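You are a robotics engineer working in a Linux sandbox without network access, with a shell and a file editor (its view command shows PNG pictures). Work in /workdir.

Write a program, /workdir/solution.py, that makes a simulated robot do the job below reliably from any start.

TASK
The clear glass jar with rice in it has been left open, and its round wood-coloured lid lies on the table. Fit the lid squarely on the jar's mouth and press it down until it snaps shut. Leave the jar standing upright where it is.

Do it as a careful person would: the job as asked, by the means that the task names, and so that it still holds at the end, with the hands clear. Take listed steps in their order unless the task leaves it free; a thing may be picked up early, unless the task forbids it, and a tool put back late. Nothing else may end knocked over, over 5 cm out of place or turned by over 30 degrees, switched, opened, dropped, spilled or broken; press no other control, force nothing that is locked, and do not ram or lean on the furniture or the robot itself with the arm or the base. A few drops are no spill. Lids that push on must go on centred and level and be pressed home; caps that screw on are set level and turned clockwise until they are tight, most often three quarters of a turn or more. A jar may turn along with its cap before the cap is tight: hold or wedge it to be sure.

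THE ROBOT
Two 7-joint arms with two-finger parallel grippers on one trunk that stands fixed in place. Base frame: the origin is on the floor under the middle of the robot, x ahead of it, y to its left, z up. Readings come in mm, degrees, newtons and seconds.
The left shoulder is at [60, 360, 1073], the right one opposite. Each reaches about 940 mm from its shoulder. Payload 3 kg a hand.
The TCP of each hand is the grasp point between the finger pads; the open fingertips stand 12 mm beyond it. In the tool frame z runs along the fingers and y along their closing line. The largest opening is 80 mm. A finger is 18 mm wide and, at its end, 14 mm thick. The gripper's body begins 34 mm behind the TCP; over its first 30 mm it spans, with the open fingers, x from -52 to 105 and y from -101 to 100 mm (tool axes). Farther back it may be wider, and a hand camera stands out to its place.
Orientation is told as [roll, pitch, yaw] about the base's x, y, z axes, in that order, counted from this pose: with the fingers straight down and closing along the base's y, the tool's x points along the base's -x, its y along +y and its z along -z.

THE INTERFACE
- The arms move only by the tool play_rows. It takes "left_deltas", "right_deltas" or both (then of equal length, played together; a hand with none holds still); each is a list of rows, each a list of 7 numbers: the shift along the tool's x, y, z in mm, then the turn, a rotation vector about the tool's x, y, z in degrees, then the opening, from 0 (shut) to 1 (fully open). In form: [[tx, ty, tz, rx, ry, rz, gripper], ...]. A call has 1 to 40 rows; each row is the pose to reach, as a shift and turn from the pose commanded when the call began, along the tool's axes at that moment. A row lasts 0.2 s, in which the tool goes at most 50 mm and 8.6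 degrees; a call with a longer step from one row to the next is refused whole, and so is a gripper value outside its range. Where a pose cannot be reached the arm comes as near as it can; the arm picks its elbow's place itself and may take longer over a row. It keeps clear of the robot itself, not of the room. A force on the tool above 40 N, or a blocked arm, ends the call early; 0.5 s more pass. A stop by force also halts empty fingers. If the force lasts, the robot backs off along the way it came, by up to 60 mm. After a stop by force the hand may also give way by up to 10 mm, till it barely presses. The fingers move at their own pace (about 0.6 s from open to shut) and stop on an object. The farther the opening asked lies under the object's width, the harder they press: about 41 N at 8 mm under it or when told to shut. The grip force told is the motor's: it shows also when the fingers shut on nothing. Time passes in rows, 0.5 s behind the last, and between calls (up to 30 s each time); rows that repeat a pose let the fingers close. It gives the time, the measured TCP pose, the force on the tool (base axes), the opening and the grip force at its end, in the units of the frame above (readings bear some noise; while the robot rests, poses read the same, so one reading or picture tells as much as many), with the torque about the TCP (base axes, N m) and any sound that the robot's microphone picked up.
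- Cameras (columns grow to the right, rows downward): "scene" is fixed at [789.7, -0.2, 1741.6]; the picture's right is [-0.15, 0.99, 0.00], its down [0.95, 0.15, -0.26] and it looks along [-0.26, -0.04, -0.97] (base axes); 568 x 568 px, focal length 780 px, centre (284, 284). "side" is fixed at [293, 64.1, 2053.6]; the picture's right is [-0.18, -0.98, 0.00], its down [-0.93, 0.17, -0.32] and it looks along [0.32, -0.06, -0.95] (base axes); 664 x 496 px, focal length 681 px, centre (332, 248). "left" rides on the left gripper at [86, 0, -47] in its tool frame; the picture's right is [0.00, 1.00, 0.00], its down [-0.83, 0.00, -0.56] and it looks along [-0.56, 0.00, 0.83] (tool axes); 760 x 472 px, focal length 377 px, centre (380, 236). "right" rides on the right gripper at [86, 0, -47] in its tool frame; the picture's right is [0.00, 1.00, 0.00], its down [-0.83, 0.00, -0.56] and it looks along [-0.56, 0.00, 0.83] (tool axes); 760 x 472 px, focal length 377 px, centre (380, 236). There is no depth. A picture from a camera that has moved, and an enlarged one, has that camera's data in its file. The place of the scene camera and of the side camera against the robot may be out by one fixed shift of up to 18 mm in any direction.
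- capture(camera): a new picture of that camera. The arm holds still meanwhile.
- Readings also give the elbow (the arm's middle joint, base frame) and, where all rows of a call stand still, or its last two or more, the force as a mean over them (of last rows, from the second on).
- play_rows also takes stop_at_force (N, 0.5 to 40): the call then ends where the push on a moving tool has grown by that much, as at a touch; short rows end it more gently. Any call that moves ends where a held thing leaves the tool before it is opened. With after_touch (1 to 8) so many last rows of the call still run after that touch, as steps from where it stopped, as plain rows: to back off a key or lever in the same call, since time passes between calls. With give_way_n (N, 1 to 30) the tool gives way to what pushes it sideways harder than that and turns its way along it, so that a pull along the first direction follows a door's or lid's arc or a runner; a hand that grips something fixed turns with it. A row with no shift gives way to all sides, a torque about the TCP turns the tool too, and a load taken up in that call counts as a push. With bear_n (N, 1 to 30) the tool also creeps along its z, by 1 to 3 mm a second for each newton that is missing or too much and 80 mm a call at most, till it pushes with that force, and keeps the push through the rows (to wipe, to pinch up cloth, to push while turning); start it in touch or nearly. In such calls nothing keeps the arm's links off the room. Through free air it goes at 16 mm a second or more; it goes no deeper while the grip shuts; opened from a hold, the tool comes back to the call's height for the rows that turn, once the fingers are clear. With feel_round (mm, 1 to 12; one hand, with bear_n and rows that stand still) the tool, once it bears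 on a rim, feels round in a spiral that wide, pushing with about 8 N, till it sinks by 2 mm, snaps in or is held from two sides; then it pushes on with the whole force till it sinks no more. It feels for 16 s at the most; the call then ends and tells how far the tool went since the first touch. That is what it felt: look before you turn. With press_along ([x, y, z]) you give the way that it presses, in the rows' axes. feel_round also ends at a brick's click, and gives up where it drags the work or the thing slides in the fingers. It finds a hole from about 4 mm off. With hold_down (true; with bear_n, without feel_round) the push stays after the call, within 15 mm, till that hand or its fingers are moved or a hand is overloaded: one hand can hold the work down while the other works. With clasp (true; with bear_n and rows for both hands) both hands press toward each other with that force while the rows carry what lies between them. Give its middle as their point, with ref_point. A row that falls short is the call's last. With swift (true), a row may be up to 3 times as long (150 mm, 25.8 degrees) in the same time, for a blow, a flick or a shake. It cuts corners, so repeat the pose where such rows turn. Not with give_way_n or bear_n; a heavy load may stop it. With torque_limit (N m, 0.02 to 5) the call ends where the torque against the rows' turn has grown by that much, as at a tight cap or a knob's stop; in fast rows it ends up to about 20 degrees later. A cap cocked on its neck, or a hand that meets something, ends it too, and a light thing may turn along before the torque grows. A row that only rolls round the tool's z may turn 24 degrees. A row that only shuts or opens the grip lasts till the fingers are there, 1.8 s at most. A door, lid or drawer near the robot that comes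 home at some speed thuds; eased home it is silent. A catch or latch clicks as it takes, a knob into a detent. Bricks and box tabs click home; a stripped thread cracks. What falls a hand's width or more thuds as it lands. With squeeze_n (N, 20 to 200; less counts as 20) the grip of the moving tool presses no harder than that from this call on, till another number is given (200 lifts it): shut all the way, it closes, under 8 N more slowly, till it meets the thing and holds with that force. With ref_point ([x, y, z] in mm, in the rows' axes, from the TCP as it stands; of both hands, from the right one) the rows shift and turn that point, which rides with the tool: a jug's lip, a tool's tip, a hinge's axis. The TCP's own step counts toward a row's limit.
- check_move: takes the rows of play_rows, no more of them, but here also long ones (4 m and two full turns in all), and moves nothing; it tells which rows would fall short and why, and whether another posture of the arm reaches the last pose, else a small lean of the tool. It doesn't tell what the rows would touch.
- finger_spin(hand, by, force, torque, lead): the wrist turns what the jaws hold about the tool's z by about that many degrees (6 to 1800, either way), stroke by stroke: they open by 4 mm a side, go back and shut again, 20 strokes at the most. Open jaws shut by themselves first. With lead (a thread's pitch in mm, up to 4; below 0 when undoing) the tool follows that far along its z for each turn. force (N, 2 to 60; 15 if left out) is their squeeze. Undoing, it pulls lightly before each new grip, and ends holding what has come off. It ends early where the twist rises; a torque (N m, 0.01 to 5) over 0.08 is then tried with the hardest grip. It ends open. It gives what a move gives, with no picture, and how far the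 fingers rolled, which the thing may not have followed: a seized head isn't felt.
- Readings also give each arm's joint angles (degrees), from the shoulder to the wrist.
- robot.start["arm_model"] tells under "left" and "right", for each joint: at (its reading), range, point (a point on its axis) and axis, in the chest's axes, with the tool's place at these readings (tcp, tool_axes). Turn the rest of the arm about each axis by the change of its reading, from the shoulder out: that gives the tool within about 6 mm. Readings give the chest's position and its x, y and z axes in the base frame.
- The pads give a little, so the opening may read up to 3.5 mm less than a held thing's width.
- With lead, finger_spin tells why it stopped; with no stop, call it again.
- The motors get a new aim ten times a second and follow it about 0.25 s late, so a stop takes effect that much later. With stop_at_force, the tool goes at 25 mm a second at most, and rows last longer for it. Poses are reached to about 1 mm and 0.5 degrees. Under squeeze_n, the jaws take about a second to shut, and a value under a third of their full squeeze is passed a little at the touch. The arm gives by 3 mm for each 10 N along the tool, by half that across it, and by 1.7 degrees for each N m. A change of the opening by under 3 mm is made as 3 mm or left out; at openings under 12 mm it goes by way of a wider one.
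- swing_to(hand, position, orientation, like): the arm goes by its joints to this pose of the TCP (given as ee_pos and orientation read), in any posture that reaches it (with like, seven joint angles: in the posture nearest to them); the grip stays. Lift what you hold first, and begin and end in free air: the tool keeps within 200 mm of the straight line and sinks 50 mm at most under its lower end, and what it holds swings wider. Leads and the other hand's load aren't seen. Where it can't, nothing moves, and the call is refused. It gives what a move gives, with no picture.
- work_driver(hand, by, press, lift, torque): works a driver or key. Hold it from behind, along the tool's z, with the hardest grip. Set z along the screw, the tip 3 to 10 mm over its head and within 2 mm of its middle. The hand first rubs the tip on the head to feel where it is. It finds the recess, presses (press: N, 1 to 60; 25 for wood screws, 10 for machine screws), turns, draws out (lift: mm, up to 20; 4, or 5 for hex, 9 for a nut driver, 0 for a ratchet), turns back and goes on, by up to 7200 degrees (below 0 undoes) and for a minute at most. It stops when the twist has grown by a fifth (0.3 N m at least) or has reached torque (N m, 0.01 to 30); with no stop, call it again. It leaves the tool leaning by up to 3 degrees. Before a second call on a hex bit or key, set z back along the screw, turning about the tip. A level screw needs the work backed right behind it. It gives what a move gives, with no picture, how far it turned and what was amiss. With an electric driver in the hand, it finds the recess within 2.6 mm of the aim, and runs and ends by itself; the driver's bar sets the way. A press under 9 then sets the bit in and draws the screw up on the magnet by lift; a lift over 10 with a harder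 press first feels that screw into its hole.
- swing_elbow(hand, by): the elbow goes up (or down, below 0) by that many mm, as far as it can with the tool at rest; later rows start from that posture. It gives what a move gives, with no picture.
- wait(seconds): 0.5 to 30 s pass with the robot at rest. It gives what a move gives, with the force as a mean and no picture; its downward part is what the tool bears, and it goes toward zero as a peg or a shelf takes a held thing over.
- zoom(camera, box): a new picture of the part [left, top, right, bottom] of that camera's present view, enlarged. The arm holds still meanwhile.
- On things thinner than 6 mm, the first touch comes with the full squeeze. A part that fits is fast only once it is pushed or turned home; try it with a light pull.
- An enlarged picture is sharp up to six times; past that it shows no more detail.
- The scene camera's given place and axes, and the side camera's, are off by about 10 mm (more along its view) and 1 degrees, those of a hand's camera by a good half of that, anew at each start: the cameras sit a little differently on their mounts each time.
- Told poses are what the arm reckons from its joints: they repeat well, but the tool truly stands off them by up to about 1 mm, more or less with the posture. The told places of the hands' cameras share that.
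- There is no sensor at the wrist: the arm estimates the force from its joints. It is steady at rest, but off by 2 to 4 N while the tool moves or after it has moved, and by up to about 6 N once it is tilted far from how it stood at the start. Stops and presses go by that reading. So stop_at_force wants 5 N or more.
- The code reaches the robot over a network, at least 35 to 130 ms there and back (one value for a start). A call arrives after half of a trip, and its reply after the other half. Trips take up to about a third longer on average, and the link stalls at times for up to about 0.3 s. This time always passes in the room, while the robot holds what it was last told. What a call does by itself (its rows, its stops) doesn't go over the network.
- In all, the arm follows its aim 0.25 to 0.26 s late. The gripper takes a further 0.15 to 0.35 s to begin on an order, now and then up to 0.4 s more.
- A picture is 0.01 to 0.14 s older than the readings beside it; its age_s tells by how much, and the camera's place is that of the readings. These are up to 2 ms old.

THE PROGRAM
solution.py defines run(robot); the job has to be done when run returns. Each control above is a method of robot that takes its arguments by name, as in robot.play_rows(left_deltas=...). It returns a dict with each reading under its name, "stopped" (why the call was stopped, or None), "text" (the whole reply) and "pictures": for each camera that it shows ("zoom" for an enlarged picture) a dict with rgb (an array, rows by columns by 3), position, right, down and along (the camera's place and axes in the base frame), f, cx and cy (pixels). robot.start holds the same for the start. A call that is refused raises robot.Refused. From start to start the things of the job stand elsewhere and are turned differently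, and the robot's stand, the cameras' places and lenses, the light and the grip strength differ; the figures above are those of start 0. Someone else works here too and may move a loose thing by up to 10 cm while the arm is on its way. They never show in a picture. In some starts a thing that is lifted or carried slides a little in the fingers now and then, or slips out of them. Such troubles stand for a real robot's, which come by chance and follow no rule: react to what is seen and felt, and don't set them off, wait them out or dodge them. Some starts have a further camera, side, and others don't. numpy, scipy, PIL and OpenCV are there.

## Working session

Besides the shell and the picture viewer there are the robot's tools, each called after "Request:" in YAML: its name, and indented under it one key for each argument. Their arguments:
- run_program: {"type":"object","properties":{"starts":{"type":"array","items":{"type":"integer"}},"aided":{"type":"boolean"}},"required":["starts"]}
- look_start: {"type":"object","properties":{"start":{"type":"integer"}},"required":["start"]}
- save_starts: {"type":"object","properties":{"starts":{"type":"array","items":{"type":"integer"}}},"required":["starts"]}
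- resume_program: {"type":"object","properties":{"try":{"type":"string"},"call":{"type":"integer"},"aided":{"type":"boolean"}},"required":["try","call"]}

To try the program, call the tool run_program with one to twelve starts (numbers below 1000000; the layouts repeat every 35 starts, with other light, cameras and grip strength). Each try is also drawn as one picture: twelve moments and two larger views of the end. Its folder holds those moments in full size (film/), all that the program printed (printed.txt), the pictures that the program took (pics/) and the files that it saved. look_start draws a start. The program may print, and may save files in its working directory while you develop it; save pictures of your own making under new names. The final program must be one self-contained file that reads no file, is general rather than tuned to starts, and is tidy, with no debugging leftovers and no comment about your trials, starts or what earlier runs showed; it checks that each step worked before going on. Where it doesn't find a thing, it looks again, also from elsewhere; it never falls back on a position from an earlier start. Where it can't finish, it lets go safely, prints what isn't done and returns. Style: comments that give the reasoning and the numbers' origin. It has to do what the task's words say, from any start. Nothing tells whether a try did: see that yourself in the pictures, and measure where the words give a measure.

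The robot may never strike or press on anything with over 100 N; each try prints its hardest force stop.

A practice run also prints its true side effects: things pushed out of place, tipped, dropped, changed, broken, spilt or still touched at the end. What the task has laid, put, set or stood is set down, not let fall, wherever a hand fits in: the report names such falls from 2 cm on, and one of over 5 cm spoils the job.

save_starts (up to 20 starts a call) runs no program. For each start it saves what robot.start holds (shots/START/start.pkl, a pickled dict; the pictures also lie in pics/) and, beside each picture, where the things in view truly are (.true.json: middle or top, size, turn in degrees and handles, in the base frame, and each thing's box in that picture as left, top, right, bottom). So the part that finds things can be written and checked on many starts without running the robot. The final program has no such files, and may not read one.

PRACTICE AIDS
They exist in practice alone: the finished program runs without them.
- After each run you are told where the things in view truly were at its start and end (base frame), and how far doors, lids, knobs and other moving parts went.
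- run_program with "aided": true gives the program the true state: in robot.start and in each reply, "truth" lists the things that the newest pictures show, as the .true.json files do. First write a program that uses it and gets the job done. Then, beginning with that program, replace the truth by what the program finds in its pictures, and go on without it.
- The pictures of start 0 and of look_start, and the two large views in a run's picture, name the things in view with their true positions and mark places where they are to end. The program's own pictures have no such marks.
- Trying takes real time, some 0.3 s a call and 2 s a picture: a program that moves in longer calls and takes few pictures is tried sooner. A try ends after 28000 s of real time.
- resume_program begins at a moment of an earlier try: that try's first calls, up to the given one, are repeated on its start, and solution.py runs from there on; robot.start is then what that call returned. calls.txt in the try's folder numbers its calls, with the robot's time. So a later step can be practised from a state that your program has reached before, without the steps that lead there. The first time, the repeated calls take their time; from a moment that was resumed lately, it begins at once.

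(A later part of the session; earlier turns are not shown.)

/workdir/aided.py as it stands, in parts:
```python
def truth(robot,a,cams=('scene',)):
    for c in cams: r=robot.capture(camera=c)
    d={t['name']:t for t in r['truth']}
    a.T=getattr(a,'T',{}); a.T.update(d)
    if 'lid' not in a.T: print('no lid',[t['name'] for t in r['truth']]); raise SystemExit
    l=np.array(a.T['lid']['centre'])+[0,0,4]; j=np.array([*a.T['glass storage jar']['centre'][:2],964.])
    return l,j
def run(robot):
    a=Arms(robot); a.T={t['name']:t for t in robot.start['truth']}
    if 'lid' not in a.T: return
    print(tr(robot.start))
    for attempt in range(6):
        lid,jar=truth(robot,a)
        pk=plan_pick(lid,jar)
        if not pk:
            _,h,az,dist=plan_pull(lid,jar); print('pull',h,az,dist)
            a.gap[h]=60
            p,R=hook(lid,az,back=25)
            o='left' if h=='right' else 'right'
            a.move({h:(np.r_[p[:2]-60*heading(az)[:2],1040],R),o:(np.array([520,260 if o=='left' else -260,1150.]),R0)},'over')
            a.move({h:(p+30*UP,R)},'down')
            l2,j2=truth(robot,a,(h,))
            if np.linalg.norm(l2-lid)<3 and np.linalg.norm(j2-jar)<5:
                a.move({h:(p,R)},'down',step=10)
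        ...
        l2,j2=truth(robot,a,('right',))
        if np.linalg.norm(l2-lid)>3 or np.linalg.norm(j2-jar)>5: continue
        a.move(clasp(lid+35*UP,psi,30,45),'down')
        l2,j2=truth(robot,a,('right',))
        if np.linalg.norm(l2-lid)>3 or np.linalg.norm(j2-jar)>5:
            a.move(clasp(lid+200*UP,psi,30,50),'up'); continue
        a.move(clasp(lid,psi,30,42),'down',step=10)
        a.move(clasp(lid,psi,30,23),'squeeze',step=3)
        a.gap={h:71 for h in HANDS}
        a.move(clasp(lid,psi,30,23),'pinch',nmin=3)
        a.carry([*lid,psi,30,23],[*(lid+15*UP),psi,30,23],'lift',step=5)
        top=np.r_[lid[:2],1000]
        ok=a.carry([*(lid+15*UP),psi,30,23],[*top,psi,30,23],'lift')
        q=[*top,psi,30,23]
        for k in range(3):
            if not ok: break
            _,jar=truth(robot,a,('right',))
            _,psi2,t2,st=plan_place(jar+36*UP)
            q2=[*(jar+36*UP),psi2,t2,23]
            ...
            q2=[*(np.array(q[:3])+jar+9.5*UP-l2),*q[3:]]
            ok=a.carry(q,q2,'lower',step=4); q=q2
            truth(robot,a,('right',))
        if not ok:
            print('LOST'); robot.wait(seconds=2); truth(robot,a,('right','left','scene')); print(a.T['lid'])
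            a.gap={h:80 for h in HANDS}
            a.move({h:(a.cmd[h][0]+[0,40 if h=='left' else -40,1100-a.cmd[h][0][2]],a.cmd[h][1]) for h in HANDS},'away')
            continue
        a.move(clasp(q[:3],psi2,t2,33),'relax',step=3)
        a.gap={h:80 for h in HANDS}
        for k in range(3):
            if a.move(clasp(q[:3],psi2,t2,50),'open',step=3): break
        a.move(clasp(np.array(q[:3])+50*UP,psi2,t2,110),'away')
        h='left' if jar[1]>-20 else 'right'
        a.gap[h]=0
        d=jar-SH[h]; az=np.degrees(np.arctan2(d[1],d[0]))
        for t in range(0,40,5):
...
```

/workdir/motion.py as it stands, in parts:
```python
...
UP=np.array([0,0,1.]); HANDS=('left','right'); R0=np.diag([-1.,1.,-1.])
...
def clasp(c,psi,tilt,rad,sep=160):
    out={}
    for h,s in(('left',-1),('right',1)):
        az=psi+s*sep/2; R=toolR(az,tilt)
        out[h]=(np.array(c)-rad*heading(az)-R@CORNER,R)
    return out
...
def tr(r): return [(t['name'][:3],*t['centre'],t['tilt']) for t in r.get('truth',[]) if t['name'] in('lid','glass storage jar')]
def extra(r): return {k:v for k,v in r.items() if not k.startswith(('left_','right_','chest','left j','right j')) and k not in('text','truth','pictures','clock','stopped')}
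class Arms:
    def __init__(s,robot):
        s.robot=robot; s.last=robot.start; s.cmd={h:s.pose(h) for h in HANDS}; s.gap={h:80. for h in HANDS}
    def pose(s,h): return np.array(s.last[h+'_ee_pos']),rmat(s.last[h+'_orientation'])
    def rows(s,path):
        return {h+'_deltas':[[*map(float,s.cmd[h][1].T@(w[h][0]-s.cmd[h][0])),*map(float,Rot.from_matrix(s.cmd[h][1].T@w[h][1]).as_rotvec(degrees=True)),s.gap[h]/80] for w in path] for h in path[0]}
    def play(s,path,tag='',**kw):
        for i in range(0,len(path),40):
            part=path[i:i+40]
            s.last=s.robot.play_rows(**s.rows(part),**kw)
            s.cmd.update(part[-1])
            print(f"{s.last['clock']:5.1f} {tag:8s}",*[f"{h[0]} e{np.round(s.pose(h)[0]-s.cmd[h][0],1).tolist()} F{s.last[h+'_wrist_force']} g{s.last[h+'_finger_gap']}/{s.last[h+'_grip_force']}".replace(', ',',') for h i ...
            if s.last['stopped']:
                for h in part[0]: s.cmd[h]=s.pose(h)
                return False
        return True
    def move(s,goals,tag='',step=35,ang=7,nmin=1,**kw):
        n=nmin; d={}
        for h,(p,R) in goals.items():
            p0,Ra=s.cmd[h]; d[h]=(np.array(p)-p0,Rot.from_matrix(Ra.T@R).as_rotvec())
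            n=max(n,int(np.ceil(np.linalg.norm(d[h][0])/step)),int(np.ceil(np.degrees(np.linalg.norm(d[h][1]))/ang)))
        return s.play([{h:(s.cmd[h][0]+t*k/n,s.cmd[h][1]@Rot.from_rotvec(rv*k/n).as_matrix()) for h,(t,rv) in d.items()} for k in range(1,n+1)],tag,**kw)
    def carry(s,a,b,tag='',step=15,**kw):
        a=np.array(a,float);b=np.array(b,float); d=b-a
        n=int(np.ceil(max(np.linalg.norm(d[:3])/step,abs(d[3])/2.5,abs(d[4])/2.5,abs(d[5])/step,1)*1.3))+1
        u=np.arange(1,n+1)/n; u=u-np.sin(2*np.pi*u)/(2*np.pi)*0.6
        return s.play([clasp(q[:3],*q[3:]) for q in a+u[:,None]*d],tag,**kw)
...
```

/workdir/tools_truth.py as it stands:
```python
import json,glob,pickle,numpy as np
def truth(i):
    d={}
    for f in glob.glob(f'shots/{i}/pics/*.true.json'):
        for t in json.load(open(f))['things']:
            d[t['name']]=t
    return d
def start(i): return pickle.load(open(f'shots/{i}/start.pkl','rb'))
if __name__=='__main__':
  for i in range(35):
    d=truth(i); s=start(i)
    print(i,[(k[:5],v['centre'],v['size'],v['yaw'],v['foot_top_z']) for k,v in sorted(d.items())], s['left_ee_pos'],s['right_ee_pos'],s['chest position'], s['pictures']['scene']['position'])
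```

Request:
run_program:
  starts: [1,2,3,4]
  aided: true

```text
start 1: the program ran to its end; ended at 39 s after 24 calls; force stops 0; side effects: none; picture: runs/006_start1/film.png
truly, at the start (base frame, mm): glass storage jar middle [617.0, 156.0, 882.0], turned 94.0 degrees; lid middle [700.0, -170.0, 813.0], turned -90.0 degrees
truly, at the end (base frame, mm): glass storage jar middle [617.0, 156.0, 882.0], turned 94.0 degrees; lid middle [617.0, 156.0, 967.0], turned -124.0 degrees; egg middle [899.0, 407.0, 834.0], turned -167.0 degrees
[('gla', 617.0, 156.0, 882.0, 0), ('lid', 700.0, -170.0, 813.0, 0)]
pick (589.9, 33, np.float64(629.7626631309016), np.float64(63.66676832150944))
  4.1 over     l e[0.4,-0.6,0.3] F[0.4,-0.6,1.4] g75.9/0.2 r e[0.1,0.4,1.0] F[-0.5,0.6,-0.4] g75.9/0.0 [('gla',617,156,882,0),('lid',700,-170,813,0)] 
  5.8 down     l e[0.2,-0.2,0.4] F[-0.9,-0.9,1.0] g75.9/0.0 r e[0.2,-0.2,0.3] F[-0.4,1.2,0.0] g75.9/0.1 [('gla',617,156,882,0),('lid',700,-170,813,0)] 
  7.3 down     l e[0.2,0.6,0.1] F[0.2,-1.3,1.1] g75.9/0.0 r e[-0.0,0.1,0.2] F[-1.5,-0.6,0.2] g75.9/0.1 [('gla',617,156,882,0),('lid',700,-170,813,0)] 
  9.8 squeeze  l e[-2.5,4.2,-1.2] F[-11.8,10.7,2.6] g78.6/9.1 r e[5.5,-9.2,2.7] F[11.9,-12.5,-0.5] g78.3/7.7 [('gla',617,156,882,0),('lid',703,-171,814,2)] 
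 11.4 pinch    l e[-2.9,4.5,-1.3] F[-13.1,12.3,4.8] g77.5/22.7 r e[5.9,-9.7,3.4] F[11.7,-13.5,-0.9] g76.4/23.8 [('gla',617,156,882,0),('lid',703,-171,814,2)] 
 13.0 lift     l e[-2.7,5.6,-4.3] F[-11.1,12.4,0.0] g77.2/20.8 r e[6.2,-9.1,3.1] F[13.2,-12.6,0.0] g75.9/22.8 [('gla',617,156,882,0),('lid',703,-170,827,5)] 
 16.8 lift     l e[-3.2,4.3,-4.3] F[-13.9,14.5,-2.1] g75.3/16.5 r e[6.5,-11.6,3.1] F[15.0,-14.0,0.2] g75.9/15.3 [('gla',617,156,882,0),('lid',704,-172,995,6)] 
place 0 30 579.0699361192327
 23.7 carry    l e[2.2,10.2,1.4] F[2.3,18.3,1.4] g74.2/13.6 r e[3.3,-9.6,-0.8] F[0.9,-20.0,-2.7] g75.6/14.2 [('gla',617,156,882,0),('lid',622,156,995,2)] 
 26.6 lower    l e[2.7,10.4,2.0] F[1.1,17.6,1.8] g74.2/14.1 r e[3.7,-9.7,-0.4] F[-1.1,-19.4,-1.3] g75.6/14.2 [('gla',617,156,882,0),('lid',618,156,970,2)] 
 28.6 relax    l e[0.7,2.4,0.3] F[1.6,4.9,1.5] g71.8/4.7 r e[0.8,-2.6,0.2] F[1.5,-4.3,-0.9] g72.6/7.8 [('gla',616,156,883,1),('lid',614,156,970,1)] 
 30.4 open     l e[0.3,0.1,-0.2] F[-0.1,-0.4,0.9] g79.9/0.1 r e[-0.5,-0.7,0.1] F[0.2,0.2,-0.5] g79.9/0.0 [('gla',617,156,882,0),('lid',617,156,968,0)] 
 31.6 away     l e[-0.5,0.4,0.0] F[0.1,-1.1,0.3] g79.9/0.0 r e[0.1,-0.3,-0.5] F[0.2,-0.1,-1.4] g79.9/0.0 [('gla',617,156,882,0),('lid',617,156,968,0)] 
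 32.7 away     r e[0.2,-0.2,0.4] F[0.2,0.3,-1.4] g79.9/0.0 [('gla',617,156,882,0),('lid',617,156,968,0)] 
 35.4 over     l e[-0.1,0.3,-0.3] F[0.8,0.4,-0.7] g0.0/19.6 [('gla',617,156,882,0),('lid',617,156,968,0)] 
 38.4 press    l e[0.5,-0.3,13.2] F[-4.0,2.4,27.5] g0.0/19.6 [('gla',617,156,882,0),('lid',617,156,967,0)] {'heard': 'snap'}
 39.4 up       l e[0.1,-0.1,-0.2] F[1.8,-0.6,-0.2] g0.0/19.9 [('gla',617,156,882,0),('lid',617,156,967,0)]

start 2: the program ran to its end; ended at 52 s after 32 calls; force stops 0; side effects: none; picture: runs/006_start2/film.png
truly, at the start (base frame, mm): glass storage jar middle [731.0, 198.0, 882.0], turned 104.0 degrees; lid middle [800.0, -120.0, 813.0], turned -90.0 degrees
truly, at the end (base frame, mm): glass storage jar middle [731.0, 198.0, 882.0], turned 104.0 degrees; lid middle [731.0, 198.0, 967.0], turned -131.0 degrees; egg middle [999.0, 458.0, 834.0], turned -167.0 degrees
1.6,-0.2] g76.0/0.1 r e[-0.1,0.9,0.0] F[2.1,1.7,2.0] g76.0/0.0 [('gla',731,198,882,0),('lid',769,-114,813,0)] 
 17.9 down     l e[-0.1,-0.0,-0.6] F[-0.1,-0.2,0.2] g76.0/0.0 r e[0.5,-0.2,-0.6] F[-0.9,-0.8,-0.6] g76.0/0.0 [('gla',731,198,882,0),('lid',769,-114,813,0)] 
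 19.4 down     l e[-0.3,-0.0,-0.1] F[0.9,1.7,-0.4] g76.0/0.0 r e[-0.2,-0.0,-0.2] F[1.0,-0.9,1.2] g76.0/0.0 [('gla',731,198,882,0),('lid',769,-114,813,0)] 
 21.4 squeeze  l e[-0.4,6.6,-0.9] F[-7.8,17.0,2.3] g77.5/4.1 r e[5.2,-10.1,1.6] F[8.1,-15.3,0.6] g77.7/5.1 [('gla',731,198,882,0),('lid',774,-115,814,1)] 
 23.2 pinch    l e[-0.8,9.6,-2.0] F[-1.2,1.4,0.7] g69.9/0.6 r e[7.8,-14.9,3.1] F[1.1,-2.3,1.1] g71.4/0.3 [('gla',731,198,882,0),('lid',776,-116,813,0)] {'stopped in row 3 (right hand)': 'the held thing left the tool; the commanded pose is now the measured one'}
 24.8 lift     l e[-0.6,8.2,-4.0] F[-10.6,19.3,-3.0] g71.6/5.5 r e[6.8,-12.7,2.5] F[11.5,-19.9,0.9] g73.1/9.9 [('gla',731,198,882,0),('lid',775,-115,827,2)] 
 28.6 lift     l e[-0.7,7.9,-3.0] F[-12.3,20.3,-2.3] g71.8/6.8 r e[6.5,-13.3,1.3] F[14.2,-20.5,1.2] g72.9/8.9 [('gla',731,198,882,0),('lid',775,-116,995,0)] 
place -21 35 658.2224059207747
 35.1 carry    l e[5.9,13.1,2.9] F[12.7,20.9,1.3] g72.7/9.4 r e[-1.3,-7.8,-2.8] F[-11.1,-20.6,-1.4] g72.7/9.0 [('gla',731,198,882,0),('lid',737,200,996,8)] 
 38.0 lower    l e[6.2,13.9,2.6] F[14.1,21.6,1.8] g72.9/9.3 r e[-1.4,-7.5,0.5] F[-11.7,-20.2,3.2] g72.7/8.9 [('gla',731,198,882,0),('lid',731,199,971,5)] 
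 40.3 relax    l e[2.7,7.2,0.9] F[0.6,0.4,0.5] g71.4/0.1 r e[-1.7,-3.5,-0.7] F[0.6,-0.8,0.4] g71.2/0.0 [('gla',731,198,882,0),('lid',731,198,968,0)] {'stopped in row 4 (right hand)': 'the held thing left the tool; the commanded pose is now the measured one'}
 41.9 open     l e[0.2,0.2,0.0] F[1.1,0.1,0.4] g80.0/0.1 r e[0.3,-1.2,1.0] F[0.4,0.0,0.2] g80.0/0.0 [('gla',731,198,882,0),('lid',730,198,968,0)] 
 43.1 away     l e[0.4,0.2,-0.1] F[1.9,0.9,0.2] g80.0/0.1 r e[0.9,-1.2,-0.7] F[-0.4,0.7,1.3] g80.0/0.2 [('gla',731,198,882,0),('lid',730,198,968,0)] 
 44.6 away     r e[0.3,-1.5,0.1] F[-0.3,-1.8,0.5] g80.0/0.1 [('gla',731,198,882,0),('lid',730,198,968,0)] 
 48.2 over     l e[0.2,0.9,-0.2] F[-0.2,2.4,-0.2] g0.0/24.5 [('gla',731,198,882,0),('lid',730,198,968,0)] 
 51.1 press    l e[0.5,0.4,12.7] F[-6.5,2.3,21.6] g0.0/24.0 [('gla',731,198,882,0),('lid',731,198,967,0)] {'heard': 'snap'}
 52.1 up       l e[0.0,0.2,-0.6] F[-1.5,0.6,-1.7] g0.0/24.6 [('gla',731,198,882,0),('lid',731,198,967,0)]

start 3: the program ran to its end; ended at 49 s after 32 calls; force stops 0; side effects: none; picture: runs/006_start3/film.png
truly, at the start (base frame, mm): glass storage jar middle [650.0, 51.0, 882.0], turned 157.0 degrees; lid middle [750.0, -120.0, 813.0], turned -90.0 degrees
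truly, at the end (base frame, mm): glass storage jar middle [650.0, 51.0, 882.0], turned 157.0 degrees; lid middle [650.0, 51.0, 967.0], turned -127.0 degrees
   r e[-0.4,0.3,0.1] F[-0.7,2.3,-2.2] g60.0/0.0 [('gla',650,51,882,0),('lid',691,-190,813,0)] 
pick (np.float64(618.8052693886846), 42, np.float64(634.9944134859261), np.float64(33.79473061131547))
 15.6 over     l e[-0.2,-0.0,0.9] F[0.8,-1.3,-1.4] g76.0/0.1 r e[-0.1,1.6,0.3] F[1.0,0.9,-0.7] g76.0/0.1 [('gla',650,51,882,0),('lid',691,-190,813,0)] 
 18.1 down     l e[0.2,0.1,0.8] F[1.1,-1.0,0.2] g76.0/0.0 r e[-0.4,-0.0,0.6] F[-0.3,1.4,-0.4] g76.0/0.0 [('gla',650,51,882,0),('lid',691,-190,813,0)] 
 19.7 down     l e[-0.4,-0.3,0.6] F[3.0,-1.3,-0.7] g76.0/0.1 r e[0.1,0.7,0.0] F[-0.3,3.0,0.5] g76.0/0.1 [('gla',650,51,882,0),('lid',691,-190,813,0)] 
 21.6 squeeze  l e[-3.2,3.7,-0.5] F[-12.8,11.6,2.8] g79.6/8.4 r e[5.8,-8.2,3.5] F[14.3,-9.2,-2.6] g79.1/7.0 [('gla',650,51,882,0),('lid',694,-191,814,2)] 
 23.2 pinch    l e[-3.3,3.7,-0.6] F[-11.5,11.4,2.2] g79.2/20.8 r e[5.5,-8.1,3.4] F[13.7,-10.0,-2.2] g78.8/21.7 [('gla',650,51,882,0),('lid',694,-191,814,2)] 
 24.8 lift     l e[-3.5,3.5,-3.5] F[-10.3,10.1,-2.5] g78.6/19.7 r e[5.7,-8.0,2.7] F[12.3,-11.4,-2.7] g78.8/21.5 [('gla',650,51,882,0),('lid',694,-192,827,4)] 
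 28.6 lift     l e[-3.7,2.7,-3.1] F[-13.7,10.6,-2.7] g77.8/17.7 r e[5.7,-8.9,2.6] F[15.7,-12.0,-0.8] g79.7/22.5 [('gla',650,51,882,0),('lid',694,-193,995,3)] 
place 0 30 552.739145808199
 33.9 carry    l e[2.9,9.7,0.4] F[2.9,16.5,0.1] g75.2/12.5 r e[2.6,-10.1,-0.6] F[-1.4,-19.8,-1.0] g75.5/11.3 [('gla',650,51,882,0),('lid',656,51,993,1)] 
 36.5 lower    l e[3.3,10.2,0.3] F[2.1,17.9,-0.2] g75.2/12.2 r e[2.7,-9.6,-0.3] F[-1.0,-16.2,0.0] g75.6/10.9 [('gla',650,51,882,0),('lid',650,51,970,1)] 
 38.6 relax    l e[0.6,1.7,0.1] F[1.5,2.7,-0.3] g73.3/5.6 r e[0.3,-1.4,-0.1] F[1.6,0.1,-2.0] g74.2/7.7 [('gla',648,51,883,1),('lid',645,51,970,0)] 
 40.4 open     l e[0.0,0.2,0.2] F[0.4,-2.1,-0.1] g80.0/0.1 r e[0.1,-0.1,0.3] F[-0.4,2.1,-0.8] g80.0/0.1 [('gla',650,51,882,0),('lid',650,51,968,0)] 
 41.5 away     l e[-0.4,0.3,0.0] F[0.1,-1.5,0.3] g80.0/0.0 r e[0.4,-0.3,0.0] F[0.6,2.2,-0.9] g80.0/0.1 [('gla',650,51,882,0),('lid',650,51,968,0)] 
 42.7 away     r e[-0.4,-0.0,0.3] F[0.0,3.1,-1.9] g80.0/0.1 [('gla',650,51,882,0),('lid',650,51,968,0)] 
 45.1 over     l e[0.4,0.9,-0.3] F[-0.1,0.8,-0.4] g0.0/17.2 [('gla',650,51,882,0),('lid',650,51,968,0)] 
 48.1 press    l e[0.3,-0.1,13.0] F[-3.5,4.1,24.6] g0.0/17.4 [('gla',650,51,882,0),('lid',650,51,967,0)] {'heard': 'snap'}
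 49.1 up       l e[0.4,0.5,0.5] F[-0.6,0.2,0.1] g0.0/16.7 [('gla',650,51,882,0),('lid',650,51,967,0)]

start 4: the program ran to its end; ended at 54 s after 32 calls; force stops 0; side effects: none; picture: runs/006_start4/film.png
truly, at the start (base frame, mm): glass storage jar middle [841.0, 161.0, 882.0], turned -68.0 degrees; lid middle [800.0, -120.0, 813.0], turned -90.0 degrees
truly, at the end (base frame, mm): glass storage jar middle [841.0, 161.0, 882.0], turned -68.0 degrees; lid middle [841.0, 161.0, 967.0], turned -125.0 degrees; large foam sheet middle [1149.0, 148.0, 807.0], turned -90.0 degrees; brown mushroom middle [1175.0, 153.0, 833.0], turned -90.0 degrees; egg middle [999.0, 458.0, 834.0], turned -167.0 degrees
3333), 21, np.float64(662.1292770733334), np.float64(74.75076289433704))
 16.2 over     l e[0.1,-0.5,-0.4] F[1.6,0.4,0.5] g75.9/0.0 r e[-0.1,0.1,-0.3] F[0.1,0.0,-0.1] g75.9/0.0 [('gla',841,161,882,0),('lid',770,-114,813,0)] 
 17.9 down     l e[0.8,-1.2,1.7] F[1.5,0.8,1.4] g75.9/0.0 r e[0.4,-0.2,0.8] F[-1.2,0.6,0.0] g75.9/0.2 [('gla',841,161,882,0),('lid',770,-114,813,0)] 
 19.4 down     l e[0.2,0.3,-0.2] F[1.1,0.3,2.1] g75.9/0.0 r e[-0.1,0.5,-0.1] F[-1.0,1.1,-0.9] g75.9/0.0 [('gla',841,161,882,0),('lid',770,-114,813,0)] 
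 21.9 squeeze  l e[0.1,6.8,-0.6] F[-7.9,16.3,3.7] g77.3/3.7 r e[6.0,-10.6,2.7] F[6.6,-17.0,0.0] g77.5/8.4 [('gla',841,161,882,0),('lid',775,-115,814,2)] 
 23.5 pinch    l e[0.1,7.5,-1.4] F[-9.9,19.2,4.5] g72.9/8.4 r e[7.1,-13.4,2.5] F[9.3,-18.4,0.1] g73.4/10.3 [('gla',841,161,882,0),('lid',776,-116,814,2)] 
 25.1 lift     l e[-0.9,7.8,-3.6] F[-6.7,19.1,-0.2] g72.9/8.5 r e[6.5,-12.7,2.7] F[6.7,-18.4,-0.6] g73.4/10.5 [('gla',841,161,882,0),('lid',775,-116,828,4)] 
 28.9 lift     l e[0.2,7.6,-3.0] F[-10.2,19.6,-2.1] g73.1/7.7 r e[7.1,-13.4,2.8] F[9.8,-19.0,1.4] g73.4/9.9 [('gla',841,161,882,0),('lid',776,-116,996,3)] 
place -12 65 701.627925238997
 35.0 carry    l e[5.0,14.3,1.0] F[12.1,18.7,1.3] g72.9/10.8 r e[1.6,-8.7,1.5] F[-12.2,-16.5,1.0] g73.1/10.3 [('gla',841,161,882,0),('lid',847,163,999,1)] 
 38.2 lower    l e[5.5,14.0,1.1] F[10.4,20.2,1.5] g72.9/10.6 r e[1.6,-9.0,1.6] F[-10.3,-16.3,2.6] g73.1/10.2 [('gla',841,161,882,0),('lid',841,161,970,1)] 
 40.2 relax    l e[2.9,6.9,0.8] F[2.9,2.5,0.7] g69.7/4.1 r e[1.6,-4.2,0.4] F[-0.5,1.2,2.1] g69.7/0.1 [('gla',841,161,882,0),('lid',840,160,968,0)] {'stopped in row 4 (left hand)': 'the held thing left the tool; the commanded pose is now the measured one'}
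 41.8 open     l e[-0.5,-2.2,0.1] F[2.1,0.7,-0.1] g80.0/0.0 r e[-0.1,1.1,0.4] F[-2.0,0.2,1.7] g79.8/0.0 [('gla',841,161,882,0),('lid',841,161,968,0)] 
 43.0 away     l e[-0.4,-2.2,-0.4] F[2.1,0.3,0.9] g80.0/0.1 r e[-0.8,1.7,-0.1] F[-0.8,1.9,2.9] g79.8/0.1 [('gla',841,161,882,0),('lid',841,161,968,0)] 
 44.8 away     r e[-0.3,1.2,-0.3] F[-1.4,0.9,-1.5] g79.8/0.1 [('gla',841,161,882,0),('lid',841,161,968,0)] 
 48.8 over     l e[-0.7,-1.2,-1.3] F[0.3,-0.3,1.4] g0.0/21.3 [('gla',841,161,882,0),('lid',841,161,968,0)] 
 51.8 press    l e[-0.4,-1.4,15.0] F[-0.6,0.5,21.3] g0.0/21.6 [('gla',841,161,882,0),('lid',841,161,967,0)] {'heard': 'snap'}
 53.5 up       l e[-1.2,-2.4,-0.6] F[1.1,0.0,0.1] g0.0/21.1 [('gla',841,161,882,0),('lid',841,161,967,0)]
```

```bash
cd /workdir; python3 - <<'E'
s=open('motion.py').read()
s=s.replace("            print(f\"{s.last['clock']:5.1f}","            log(f\"{s.last['clock']:5.1f}")
s=s.replace("class Arms:","def log(*a):\n    with open('log.txt','a') as f: print(*a,file=f)\nclass Arms:")
s=s.replace("F{s.last[h+'_wrist_force']} g","a{np.round(Rot.from_matrix(s.cmd[h][1].T@s.pose(h)[1]).as_rotvec(degrees=True),1).tolist()} F{s.last[h+'_wrist_force']} g")
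open('motion.py','w').write(s)
s=open('aided.py').read()
s=s.replace("""        a.gap={h:71 for h in HANDS}
        a.move(clasp(lid,psi,30,23),'pinch',nmin=3)
""","").replace(",23",",26").replace("print('p","log('p")
s=s.replace("a.move(clasp(q[:3],psi2,t2,33),'relax',step=3)","a.move(clasp(q[:3],psi2,t2,36),'relax',step=3)")
s=s.replace("    return l,j","    log('see',l,j); return l,j").replace("    print(tr(robot.start))\n","")
open('aided.py','w').write(s)
E
cat motion.py aided.py > solution.py
```

```text
(no output)
```

Request:
run_program:
  starts: [5,6,7,8,9,11,12,13,14,15,16,17]
  aided: true

```text
start 5: the program ran to its end; ended at 47 s after 31 calls; force stops 0; side effects: none; picture: runs/007_start5/film.png
truly, at the start (base frame, mm): glass storage jar middle [604.0, 103.0, 882.0], turned -114.0 degrees; lid middle [700.0, -70.0, 813.0], turned -90.0 degrees
truly, at the end (base frame, mm): glass storage jar middle [604.0, 103.0, 882.0], turned -114.0 degrees; lid middle [604.0, 103.0, 967.0], turned -135.0 degrees

start 6: the program ran to its end; ended at 36 s after 23 calls; force stops 0; side effects: none; picture: runs/007_start6/film.png
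truly, at the start (base frame, mm): glass storage jar middle [689.0, 140.0, 882.0], turned 19.0 degrees; lid middle [700.0, -120.0, 813.0], turned -90.0 degrees
truly, at the end (base frame, mm): glass storage jar middle [689.0, 140.0, 882.0], turned 19.0 degrees; lid middle [689.0, 140.0, 967.0], turned -112.0 degrees; large foam sheet middle [1049.0, 148.0, 807.0], turned -90.0 degrees; egg middle [899.0, 458.0, 834.0], turned -167.0 degrees; brown mushroom middle [1075.0, 153.0, 833.0], turned -90.0 degrees

start 7: the program ran to its end; ended at 35 s after 23 calls; force stops 0; side effects: none; picture: runs/007_start7/film.png
truly, at the start (base frame, mm): glass storage jar middle [708.0, 62.0, 882.0], turned 95.0 degrees; lid middle [700.0, -170.0, 813.0], turned -90.0 degrees
truly, at the end (base frame, mm): glass storage jar middle [708.0, 62.0, 882.0], turned 95.0 degrees; lid middle [708.0, 62.0, 967.0], turned -124.0 degrees; large foam sheet middle [1049.0, 97.0, 807.0], turned -90.0 degrees; brown mushroom middle [1075.0, 103.0, 833.0], turned -90.0 degrees; egg middle [899.0, 407.0, 834.0], turned -167.0 degrees

start 8: the program ran to its end; ended at 47 s after 31 calls; force stops 0; side effects: none; picture: runs/007_start8/film.png
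truly, at the start (base frame, mm): glass storage jar middle [705.0, 51.0, 882.0], turned -120.0 degrees; lid middle [800.0, -120.0, 813.0], turned -90.0 degrees
truly, at the end (base frame, mm): glass storage jar middle [705.0, 51.0, 882.0], turned -120.0 degrees; lid middle [705.0, 51.0, 967.0], turned -129.0 degrees

start 9: the program ran to its end; ended at 46 s after 31 calls; force stops 0; side effects: none; picture: runs/007_start9/film.png
truly, at the start (base frame, mm): glass storage jar middle [687.0, 0.0, 882.0], turned -125.0 degrees; lid middle [750.0, -170.0, 813.0], turned -90.0 degrees
truly, at the end (base frame, mm): glass storage jar middle [687.0, 0.0, 882.0], turned -125.0 degrees; lid middle [687.0, 0.0, 968.0], turned -126.0 degrees

start 11: the program ran to its end; ended at 36 s after 23 calls; force stops 0; side effects: none; picture: runs/007_start11/film.png
truly, at the start (base frame, mm): glass storage jar middle [651.0, 180.0, 882.0], turned 123.0 degrees; lid middle [700.0, -70.0, 813.0], turned -90.0 degrees
truly, at the end (base frame, mm): glass storage jar middle [651.0, 180.0, 882.0], turned 123.0 degrees; lid middle [651.0, 180.0, 967.0], turned -118.0 degrees

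start 12: the program ran to its end; ended at 47 s after 31 calls; force stops 0; side effects: none; picture: runs/007_start12/film.png
truly, at the start (base frame, mm): glass storage jar middle [769.0, 10.0, 882.0], turned -67.0 degrees; lid middle [800.0, -170.0, 813.0], turned -90.0 degrees
truly, at the end (base frame, mm): glass storage jar middle [769.0, 10.0, 882.0], turned -66.0 degrees; lid middle [769.0, 10.0, 967.0], turned -135.0 degrees

start 13: the program ran to its end; ended at 47 s after 31 calls; force stops 0; side effects: none; picture: runs/007_start13/film.png
truly, at the start (base frame, mm): glass storage jar middle [625.0, 58.0, 882.0], turned 0.0 degrees; lid middle [700.0, -170.0, 813.0], turned -90.0 degrees
truly, at the end (base frame, mm): glass storage jar middle [625.0, 58.0, 882.0], turned 0.0 degrees; lid middle [625.0, 58.0, 967.0], turned -137.0 degrees

start 14: the program ran to its end; ended at 36 s after 23 calls; force stops 0; side effects: none; picture: runs/007_start14/film.png
truly, at the start (base frame, mm): glass storage jar middle [705.0, 161.0, 882.0], turned -84.0 degrees; lid middle [700.0, -170.0, 813.0], turned -90.0 degrees
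truly, at the end (base frame, mm): glass storage jar middle [705.0, 161.0, 882.0], turned -84.0 degrees; lid middle [705.0, 161.0, 968.0], turned -101.0 degrees; egg middle [899.0, 407.0, 834.0], turned -167.0 degrees; large foam sheet middle [1049.0, 97.0, 807.0], turned -90.0 degrees; brown mushroom middle [1075.0, 103.0, 833.0], turned -90.0 degrees

start 15: the program ran to its end; ended at 48 s after 31 calls; force stops 0; side effects: none; picture: runs/007_start15/film.png
truly, at the start (base frame, mm): glass storage jar middle [766.0, 146.0, 882.0], turned 162.0 degrees; lid middle [750.0, -70.0, 813.0], turned -90.0 degrees
truly, at the end (base frame, mm): glass storage jar middle [766.0, 146.0, 882.0], turned 162.0 degrees; lid middle [766.0, 146.0, 967.0], turned -121.0 degrees; large foam sheet middle [1099.0, 197.0, 807.0], turned -90.0 degrees; brown mushroom middle [1125.0, 203.0, 833.0], turned -90.0 degrees

start 16: the program ran to its end; ended at 36 s after 23 calls; force stops 0; side effects: none; picture: runs/007_start16/film.png
truly, at the start (base frame, mm): glass storage jar middle [801.0, 33.0, 882.0], turned -32.0 degrees; lid middle [750.0, -170.0, 813.0], turned -90.0 degrees
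truly, at the end (base frame, mm): glass storage jar middle [801.0, 33.0, 882.0], turned -32.0 degrees; lid middle [801.0, 33.0, 967.0], turned -127.0 degrees; large foam sheet middle [1099.0, 97.0, 807.0], turned -90.0 degrees; brown mushroom middle [1125.0, 103.0, 833.0], turned -90.0 degrees

start 17: the program ran to its end; ended at 38 s after 23 calls; force stops 0; side effects: none; picture: runs/007_start17/film.png
truly, at the start (base frame, mm): glass storage jar middle [782.0, 149.0, 882.0], turned -120.0 degrees; lid middle [750.0, -70.0, 813.0], turned -90.0 degrees
truly, at the end (base frame, mm): glass storage jar middle [782.0, 149.0, 882.0], turned -120.0 degrees; lid middle [782.0, 149.0, 967.0], turned -137.0 degrees; large foam sheet middle [1099.0, 197.0, 807.0], turned -90.0 degrees; brown mushroom middle [1125.0, 203.0, 833.0], turned -90.0 degrees; egg middle [949.0, 507.0, 834.0], turned -167.0 degrees
```

```bash
cd /workdir; for d in runs/007_*; do echo $d $(grep -E 'press' $d/log.txt | cut -c1-200) $(grep -E 'carry|lower' $d/log.txt | sed "s/.*'lid'//"); done; grep -h -E 'squeeze|lift|carry|lower|relax' runs/007_start9/log.txt; grep -c see runs/007_*/log.txt | head -1; grep -h stop runs/007_*/log.txt | sed 's/.*{//' | sort | uniq -c
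```

```text
runs/007_start11 34.8 press l e[0.6,-0.3,13.0] a[-0.0,-0.2,-0.1] F[-6.3,1.4,24.9] g0.0/31.8 [('gla',651,180,882,0),('lid',651,180,967,0)] {'heard': 'snap'} ,654,181,996,1)] ,652,180,970,2)]
runs/007_start12 45.6 press l e[0.8,-0.1,15.4] a[-0.1,-0.7,0.0] F[-4.3,3.6,22.0] g0.0/21.2 [('gla',769,10,882,0),('lid',769,10,967,0)] {'heard': 'snap'} ,773,10,996,1)] ,769,10,969,1)]
runs/007_start13 45.9 press l e[0.3,-1.1,13.0] a[-0.1,-0.2,-0.0] F[-4.3,7.7,25.7] g0.0/26.4 [('gla',625,58,882,0),('lid',625,58,967,0)] {'heard': 'snap'} ,629,59,996,1)] ,625,58,970,1)]
runs/007_start14 34.8 press l e[-0.1,-0.2,14.3] a[0.0,-0.1,0.1] F[-7.0,5.8,22.9] g0.0/18.0 [('gla',705,161,882,0),('lid',705,161,968,0)] {'heard': 'snap'} ,707,162,994,0)] ,705,161,969,0)]
runs/007_start15 47.0 press l e[-0.6,-0.7,13.5] a[0.1,-0.3,0.3] F[-3.6,2.9,21.8] g0.0/35.0 [('gla',766,146,882,0),('lid',766,146,967,0)] {'heard': 'snap'} ,769,147,996,2)] ,766,146,970,2)]
runs/007_start16 34.1 press l e[0.9,0.7,14.7] a[0.1,-0.8,0.2] F[1.5,1.9,20.6] g0.0/22.2 [('gla',801,33,882,0),('lid',801,33,967,0)] {'heard': 'snap'} ,804,33,997,1)] ,801,33,969,1)]
runs/007_start17 36.5 press l e[0.0,-0.5,13.3] a[-0.2,-0.4,-0.1] F[-4.7,2.8,20.2] g0.0/19.6 [('gla',782,149,882,0),('lid',782,149,967,0)] {'heard': 'snap'} ,785,151,997,2)] ,782,148,969,1)]
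runs/007_start5 45.6 press l e[0.3,-0.3,13.8] a[0.1,-0.2,0.0] F[-8.2,2.9,32.1] g0.0/15.8 [('gla',604,103,882,0),('lid',604,103,967,0)] {'heard': 'snap'} ,608,103,995,1)] ,604,103,969,0)]
runs/007_start6 34.6 press l e[0.7,-0.3,13.1] a[-0.2,-0.4,-0.1] F[-3.0,1.9,22.4] g0.0/26.2 [('gla',689,140,882,0),('lid',689,140,967,0)] {'heard': 'snap'} ,693,141,996,1)] ,689,139,970,1)]
runs/007_start7 34.2 press l e[0.3,-0.6,13.1] a[-0.2,-0.3,0.1] F[-2.7,2.5,21.1] g0.0/16.1 [('gla',708,62,882,0),('lid',708,62,967,0)] {'heard': 'snap'} ,710,62,996,2)] ,708,62,970,2)]
runs/007_start8 45.8 press l e[0.3,-0.4,13.0] a[-0.1,-0.4,-0.1] F[-5.9,1.1,22.4] g0.0/20.3 [('gla',705,51,882,0),('lid',705,51,967,0)] {'heard': 'snap'} ,708,52,994,1)] ,705,51,969,1)]
runs/007_start9 45.2 press l e[0.3,0.1,14.8] a[-0.1,-0.3,-0.1] F[-3.4,4.9,22.0] g0.0/28.5 [('gla',687,0,882,0),('lid',687,-1,968,0)] {'heard': 'snap'} ,690,1,995,1)] ,687,0,969,1)]
 20.6 squeeze  l e[-3.6,2.4,-0.7] a[-0.4,0.5,-0.3] F[-10.9,11.5,0.7] g77.0/3.5 r e[4.8,-7.0,1.9] a[0.4,0.6,0.8] F[11.0,-9.1,-2.0] g77.0/3.7 [('gla',687,0,882,0),('lid',694,-242,814,2)] 
 22.2 lift     l e[-2.8,2.9,-3.7] a[-0.2,0.7,-0.4] F[-11.2,11.3,-3.1] g77.2/4.7 r e[4.8,-6.4,3.0] a[0.8,0.5,0.7] F[10.3,-9.3,-1.3] g77.2/4.7 [('gla',687,0,882,0),('lid',695,-242,827,5)] 
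 25.9 lift     l e[-2.5,2.4,-2.7] a[-0.4,0.6,-0.1] F[-9.9,10.8,-3.5] g79.6/13.8 r e[4.1,-5.6,2.2] a[0.3,0.4,0.5] F[9.8,-9.3,1.3] g77.5/5.6 [('gla',687,0,882,0),('lid',694,-241,995,4)] 
 31.6 carry    l e[2.2,6.1,-0.1] a[-0.1,0.2,-0.3] F[0.7,12.0,-2.1] g78.1/7.9 r e[1.5,-5.5,-0.8] a[0.0,0.1,0.1] F[-1.8,-10.5,-1.7] g77.2/4.9 [('gla',687,0,882,0),('lid',690,1,995,1)] 
 34.5 lower    l e[2.3,6.1,0.0] a[0.1,0.2,-0.3] F[0.6,12.0,-1.5] g78.1/8.0 r e[1.3,-5.7,-0.4] a[0.1,0.3,0.3] F[-0.4,-10.8,-0.4] g77.2/5.2 [('gla',687,0,882,0),('lid',687,0,969,1)] 
 35.8 relax    l e[0.7,0.4,0.0] a[0.0,-0.0,-0.1] F[-0.6,1.2,-2.4] g76.0/0.0 r e[-0.7,0.6,-0.5] a[0.0,0.1,0.1] F[-1.5,0.6,-2.4] g76.0/0.1 [('gla',687,0,882,0),('lid',686,0,968,0)] {'stopped in row 4 (left hand)': 'the held thing left the tool; the commanded pose is now the measured one'}
runs/007_start11/log.txt:7
      4 'stopped in row 4 (left hand)': 'the held thing left the tool; the commanded pose is now the measured one'}
      8 'stopped in row 4 (right hand)': 'the held thing left the tool; the commanded pose is now the measured one'}
```

```bash
cd /workdir; cat > coarse.py <<'E'
import numpy as np, cv2
def project(pic,pts):
    d=pts-pic['position']; z=d@pic['along']; z=np.where(z>1,z,np.nan)
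    return np.stack([pic['cx']+pic['f']*(d@pic['right'])/z-.5,pic['cy']+pic['f']*(d@pic['down'])/z-.5],-1)
def sample(img,uv):
    uv=np.nan_to_num(uv,nan=-9).clip(-9,9999).astype(np.float32)
    return cv2.remap(img,uv[...,0],uv[...,1],cv2.INTER_LINEAR,borderMode=cv2.BORDER_CONSTANT,borderValue=(np.nan,)*3)
def yellow(rgb):
    f=cv2.GaussianBlur(rgb.astype(np.float32),(0,0),1.0)+6
    return np.log((f[...,0]+2*f[...,1])/(3*f[...,2]))
CELL=3.
def search(pic,kind,table=800):
    xs,ys=np.arange(420,1020,CELL),np.arange(-570,570,CELL)
    g=np.stack([*np.meshgrid(xs,ys,indexing='ij'),np.full((len(xs),len(ys)),table+(20 if kind=='lid' else 25))],-1)
    uv=project(pic,g)
    scale=pic['f']/max(pic['position'][2]-table,150)
    if kind=='lid':
        m=sample(yellow(pic['rgb']),uv); rin,rout=40,63
    else:
        l=np.log(pic['rgb'].astype(np.float32).mean(2)+15)
        s=np.clip(.6*scale,.6,3)
        gx=cv2.Sobel(cv2.GaussianBlur(l,(0,0),s),-1,1,0)/8*s; gy=cv2.Sobel(cv2.GaussianBlur(l,(0,0),s),-1,0,1)/8*s
        a,b,c=[cv2.GaussianBlur(v,(0,0),3*s) for v in(gx*gx,gx*gy,gy*gy)]
        e=np.sqrt(np.maximum((a+c)/2-np.sqrt((a-c)**2/4+b*b),0))
        m=sample(np.log(e+.004).astype(np.float32),uv); rin,rout=24,72
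    n=24; ang=np.arange(n)*2*np.pi/n; pad=26
    M=np.pad(cv2.GaussianBlur(m,(3,3),0),pad,constant_values=np.nan)
    def ring(r): return np.stack([M[pad+i:pad+i+m.shape[0],pad+j:pad+j+m.shape[1]] for i,j in np.rint(r/CELL*np.c_[np.cos(ang),np.sin(ang)]).astype(int)])
    step=np.nan_to_num(np.minimum(ring(rin),ring(rin/2))-ring(rout),nan=0)
    step.sort(0)
    sc=cv2.GaussianBlur(step[3:12].mean(0),(0,0),1.5)
    i,j=np.unravel_index(sc.argmax(),sc.shape)
    far=np.linalg.norm(g-g[i,j],axis=-1)>70
    return g[i,j,:2],sc[i,j],sc[far].max()
E
cat > t2.py <<'E'
from coarse import *
from tools_truth import *
import time
res={}
for i in range(35):
    d=truth(i); s=start(i)
    for cam,pic in s['pictures'].items():
        for kind,name in(('lid','lid'),('jar','glass storage jar')):
            t=time.time(); p,a,b=search(pic,kind); t=time.time()-t
            if name in d: res.setdefault((kind,cam),[]).append((i,np.linalg.norm(p-d[name]['centre'][:2]),a,b))
            elif cam=='right': print(i,p,a)
print(t)
for k,v in res.items():
    v=np.array(v); ok=v[:,1]<45
    print(k,len(v),'ok',ok.sum(),'err',np.round(np.percentile(v[ok,1],[50,90,100])),'score',np.round(np.sort(v[ok,2])[:5],2),np.round(np.median(v[ok,2]),2),'2nd',np.round(v[:,3].max(),2),'bad',[(int(r[0]),round(float(r[2]),2)) for r in v[~ok]])
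E
python3 t2.py
```

```text
0 [ 762. -162.] 0.22528839
10 [ 750. -114.] 0.23467407
31 [783. -66.] 0.1892813
0.0392301082611084
('jar', 'scene') 35 ok 35 err [17. 27. 30.] score [0.9  1.03 1.28 1.28 1.29] 1.57 2nd 0.5 bad []
('jar', 'right') 35 ok 34 err [11. 20. 27.] score [0.18 0.49 0.65 0.66 0.66] 1.19 2nd 0.44 bad [(31, 0.75)]
('jar', 'left') 35 ok 35 err [ 9. 13. 15.] score [0.69 0.95 0.96 1.03 1.04] 1.4 2nd 0.51 bad []
('jar', 'side') 20 ok 20 err [14. 26. 27.] score [0.55 0.6  0.64 0.82 0.84] 1.0 2nd 0.72 bad []
('lid', 'scene') 32 ok 32 err [14. 23. 36.] score [0.08 0.1  0.14 0.16 0.17] 0.23 2nd 0.04 bad []
('lid', 'right') 32 ok 32 err [ 5. 10. 15.] score [0.2  0.2  0.22 0.22 0.23] 0.25 2nd 0.04 bad []
('lid', 'left') 32 ok 28 err [ 7. 14. 20.] score [0.04 0.11 0.15 0.17 0.18] 0.23 2nd 0.05 bad [(9, 0.03), (14, 0.02), (18, 0.02), (34, 0.05)]
('lid', 'side') 18 ok 17 err [12. 21. 28.] score [0.15 0.17 0.17 0.17 0.17] 0.21 2nd 0.05 bad [(22, 0.02)]
```

```bash
cd /workdir; cat motion.py > solution.py; cat >> solution.py <<'E'
def run(robot):
    a=Arms(robot)
    lid=np.array([700,-170,817.]); psi=10
    a.gap={h:76 for h in HANDS}
    a.move(clasp(lid+200*UP,psi,30,50),'over')
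    a.move(clasp(lid,psi,30,45),'down')
    for h in HANDS:
        p=a.cmd[h]
        a.move({h:(p[0]-16*UP,p[1])},'touch',step=2); print(h,'table at tcp',a.pose(h)[0][2]); a.move({h:p})
    for dz in (-7,-5,-3,0,2,4,6):
        r=robot.capture(camera='right'); l=[t for t in r['truth'] if t['name']=='lid'][0]['centre']
        c=np.array([l[0],l[1],817+dz])
        a.move(clasp(c,psi,30,42),'down',step=10)
        a.move(clasp(c,psi,30,26),'squeeze',step=3)
        ok=a.carry([*c,psi,30,26],[*(c+10*UP),psi,30,26],'lift',step=5)
        r=robot.wait(seconds=20)
        print(dz,ok,'tcp',[a.pose(h)[0].tolist() for h in HANDS],[a.last[h+'_finger_gap'] for h in HANDS],tr(a.last)[-1],tr(r)[-1])
        a.carry([*(c+10*UP),psi,30,26],[*c,psi,30,26],'lift',step=5)
        for k in range(3):
            if a.move(clasp(c,psi,30,45),'open',step=3): break
E
```

```text
(no output)
```

Request:
run_program:
  starts: [14]
  aided: true

```text
start 14: the program ran to its end; ended at 212 s after 62 calls; force stops 1, the hardest at 40 N; side effects: none; picture: runs/008_start14/film.png
truly, at the start (base frame, mm): glass storage jar middle [705.0, 161.0, 882.0], turned -84.0 degrees; lid middle [700.0, -170.0, 813.0], turned -90.0 degrees
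truly, at the end (base frame, mm): glass storage jar middle [705.0, 161.0, 882.0], turned -84.0 degrees; lid middle [697.0, -160.0, 813.0], turned -89.0 degrees; small foam sheet middle [1059.0, -404.0, 802.0], turned -90.0 degrees; large foam sheet middle [1049.0, 97.0, 807.0], turned -90.0 degrees; brown mushroom middle [1075.0, 103.0, 833.0], turned -90.0 degrees
left table at tcp 815.0
right table at tcp 815.3
-7 True tcp [[687.9, -130.8, 823.7], [702.5, -212.9, 825.9]] [77.5, 77.5] ('lid', 702.0, -170.0, 823.0, 1) ('lid', 702.0, -170.0, 823.0, 1)
-5 True tcp [[687.6, -129.1, 824.8], [702.8, -210.9, 827.2]] [77.9, 77.9] ('lid', 702.0, -168.0, 824.0, 1) ('lid', 702.0, -168.0, 824.0, 1)
-3 True tcp [[686.4, -125.3, 826.7], [701.9, -209.4, 830.0]] [77.9, 77.9] ('lid', 702.0, -166.0, 822.0, 2) ('lid', 702.0, -166.0, 822.0, 2)
0 True tcp [[685.4, -124.4, 829.2], [701.2, -208.3, 832.4]] [77.9, 77.9] ('lid', 701.0, -165.0, 822.0, 2) ('lid', 701.0, -165.0, 822.0, 2)
2 True tcp [[684.4, -123.4, 831.5], [700.1, -207.7, 834.4]] [77.5, 77.9] ('lid', 700.0, -164.0, 822.0, 2) ('lid', 700.0, -164.0, 822.0, 2)
4 True tcp [[684.1, -122.6, 833.4], [699.9, -206.5, 837.2]] [77.9, 77.9] ('lid', 700.0, -163.0, 822.0, 2) ('lid', 700.0, -163.0, 823.0, 2)
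6 True tcp [[684.4, -121.1, 835.7], [700.0, -205.3, 839.4]] [77.9, 77.9] ('lid', 700.0, -162.0, 823.0, 2) ('lid', 700.0, -162.0, 823.0, 2)
```

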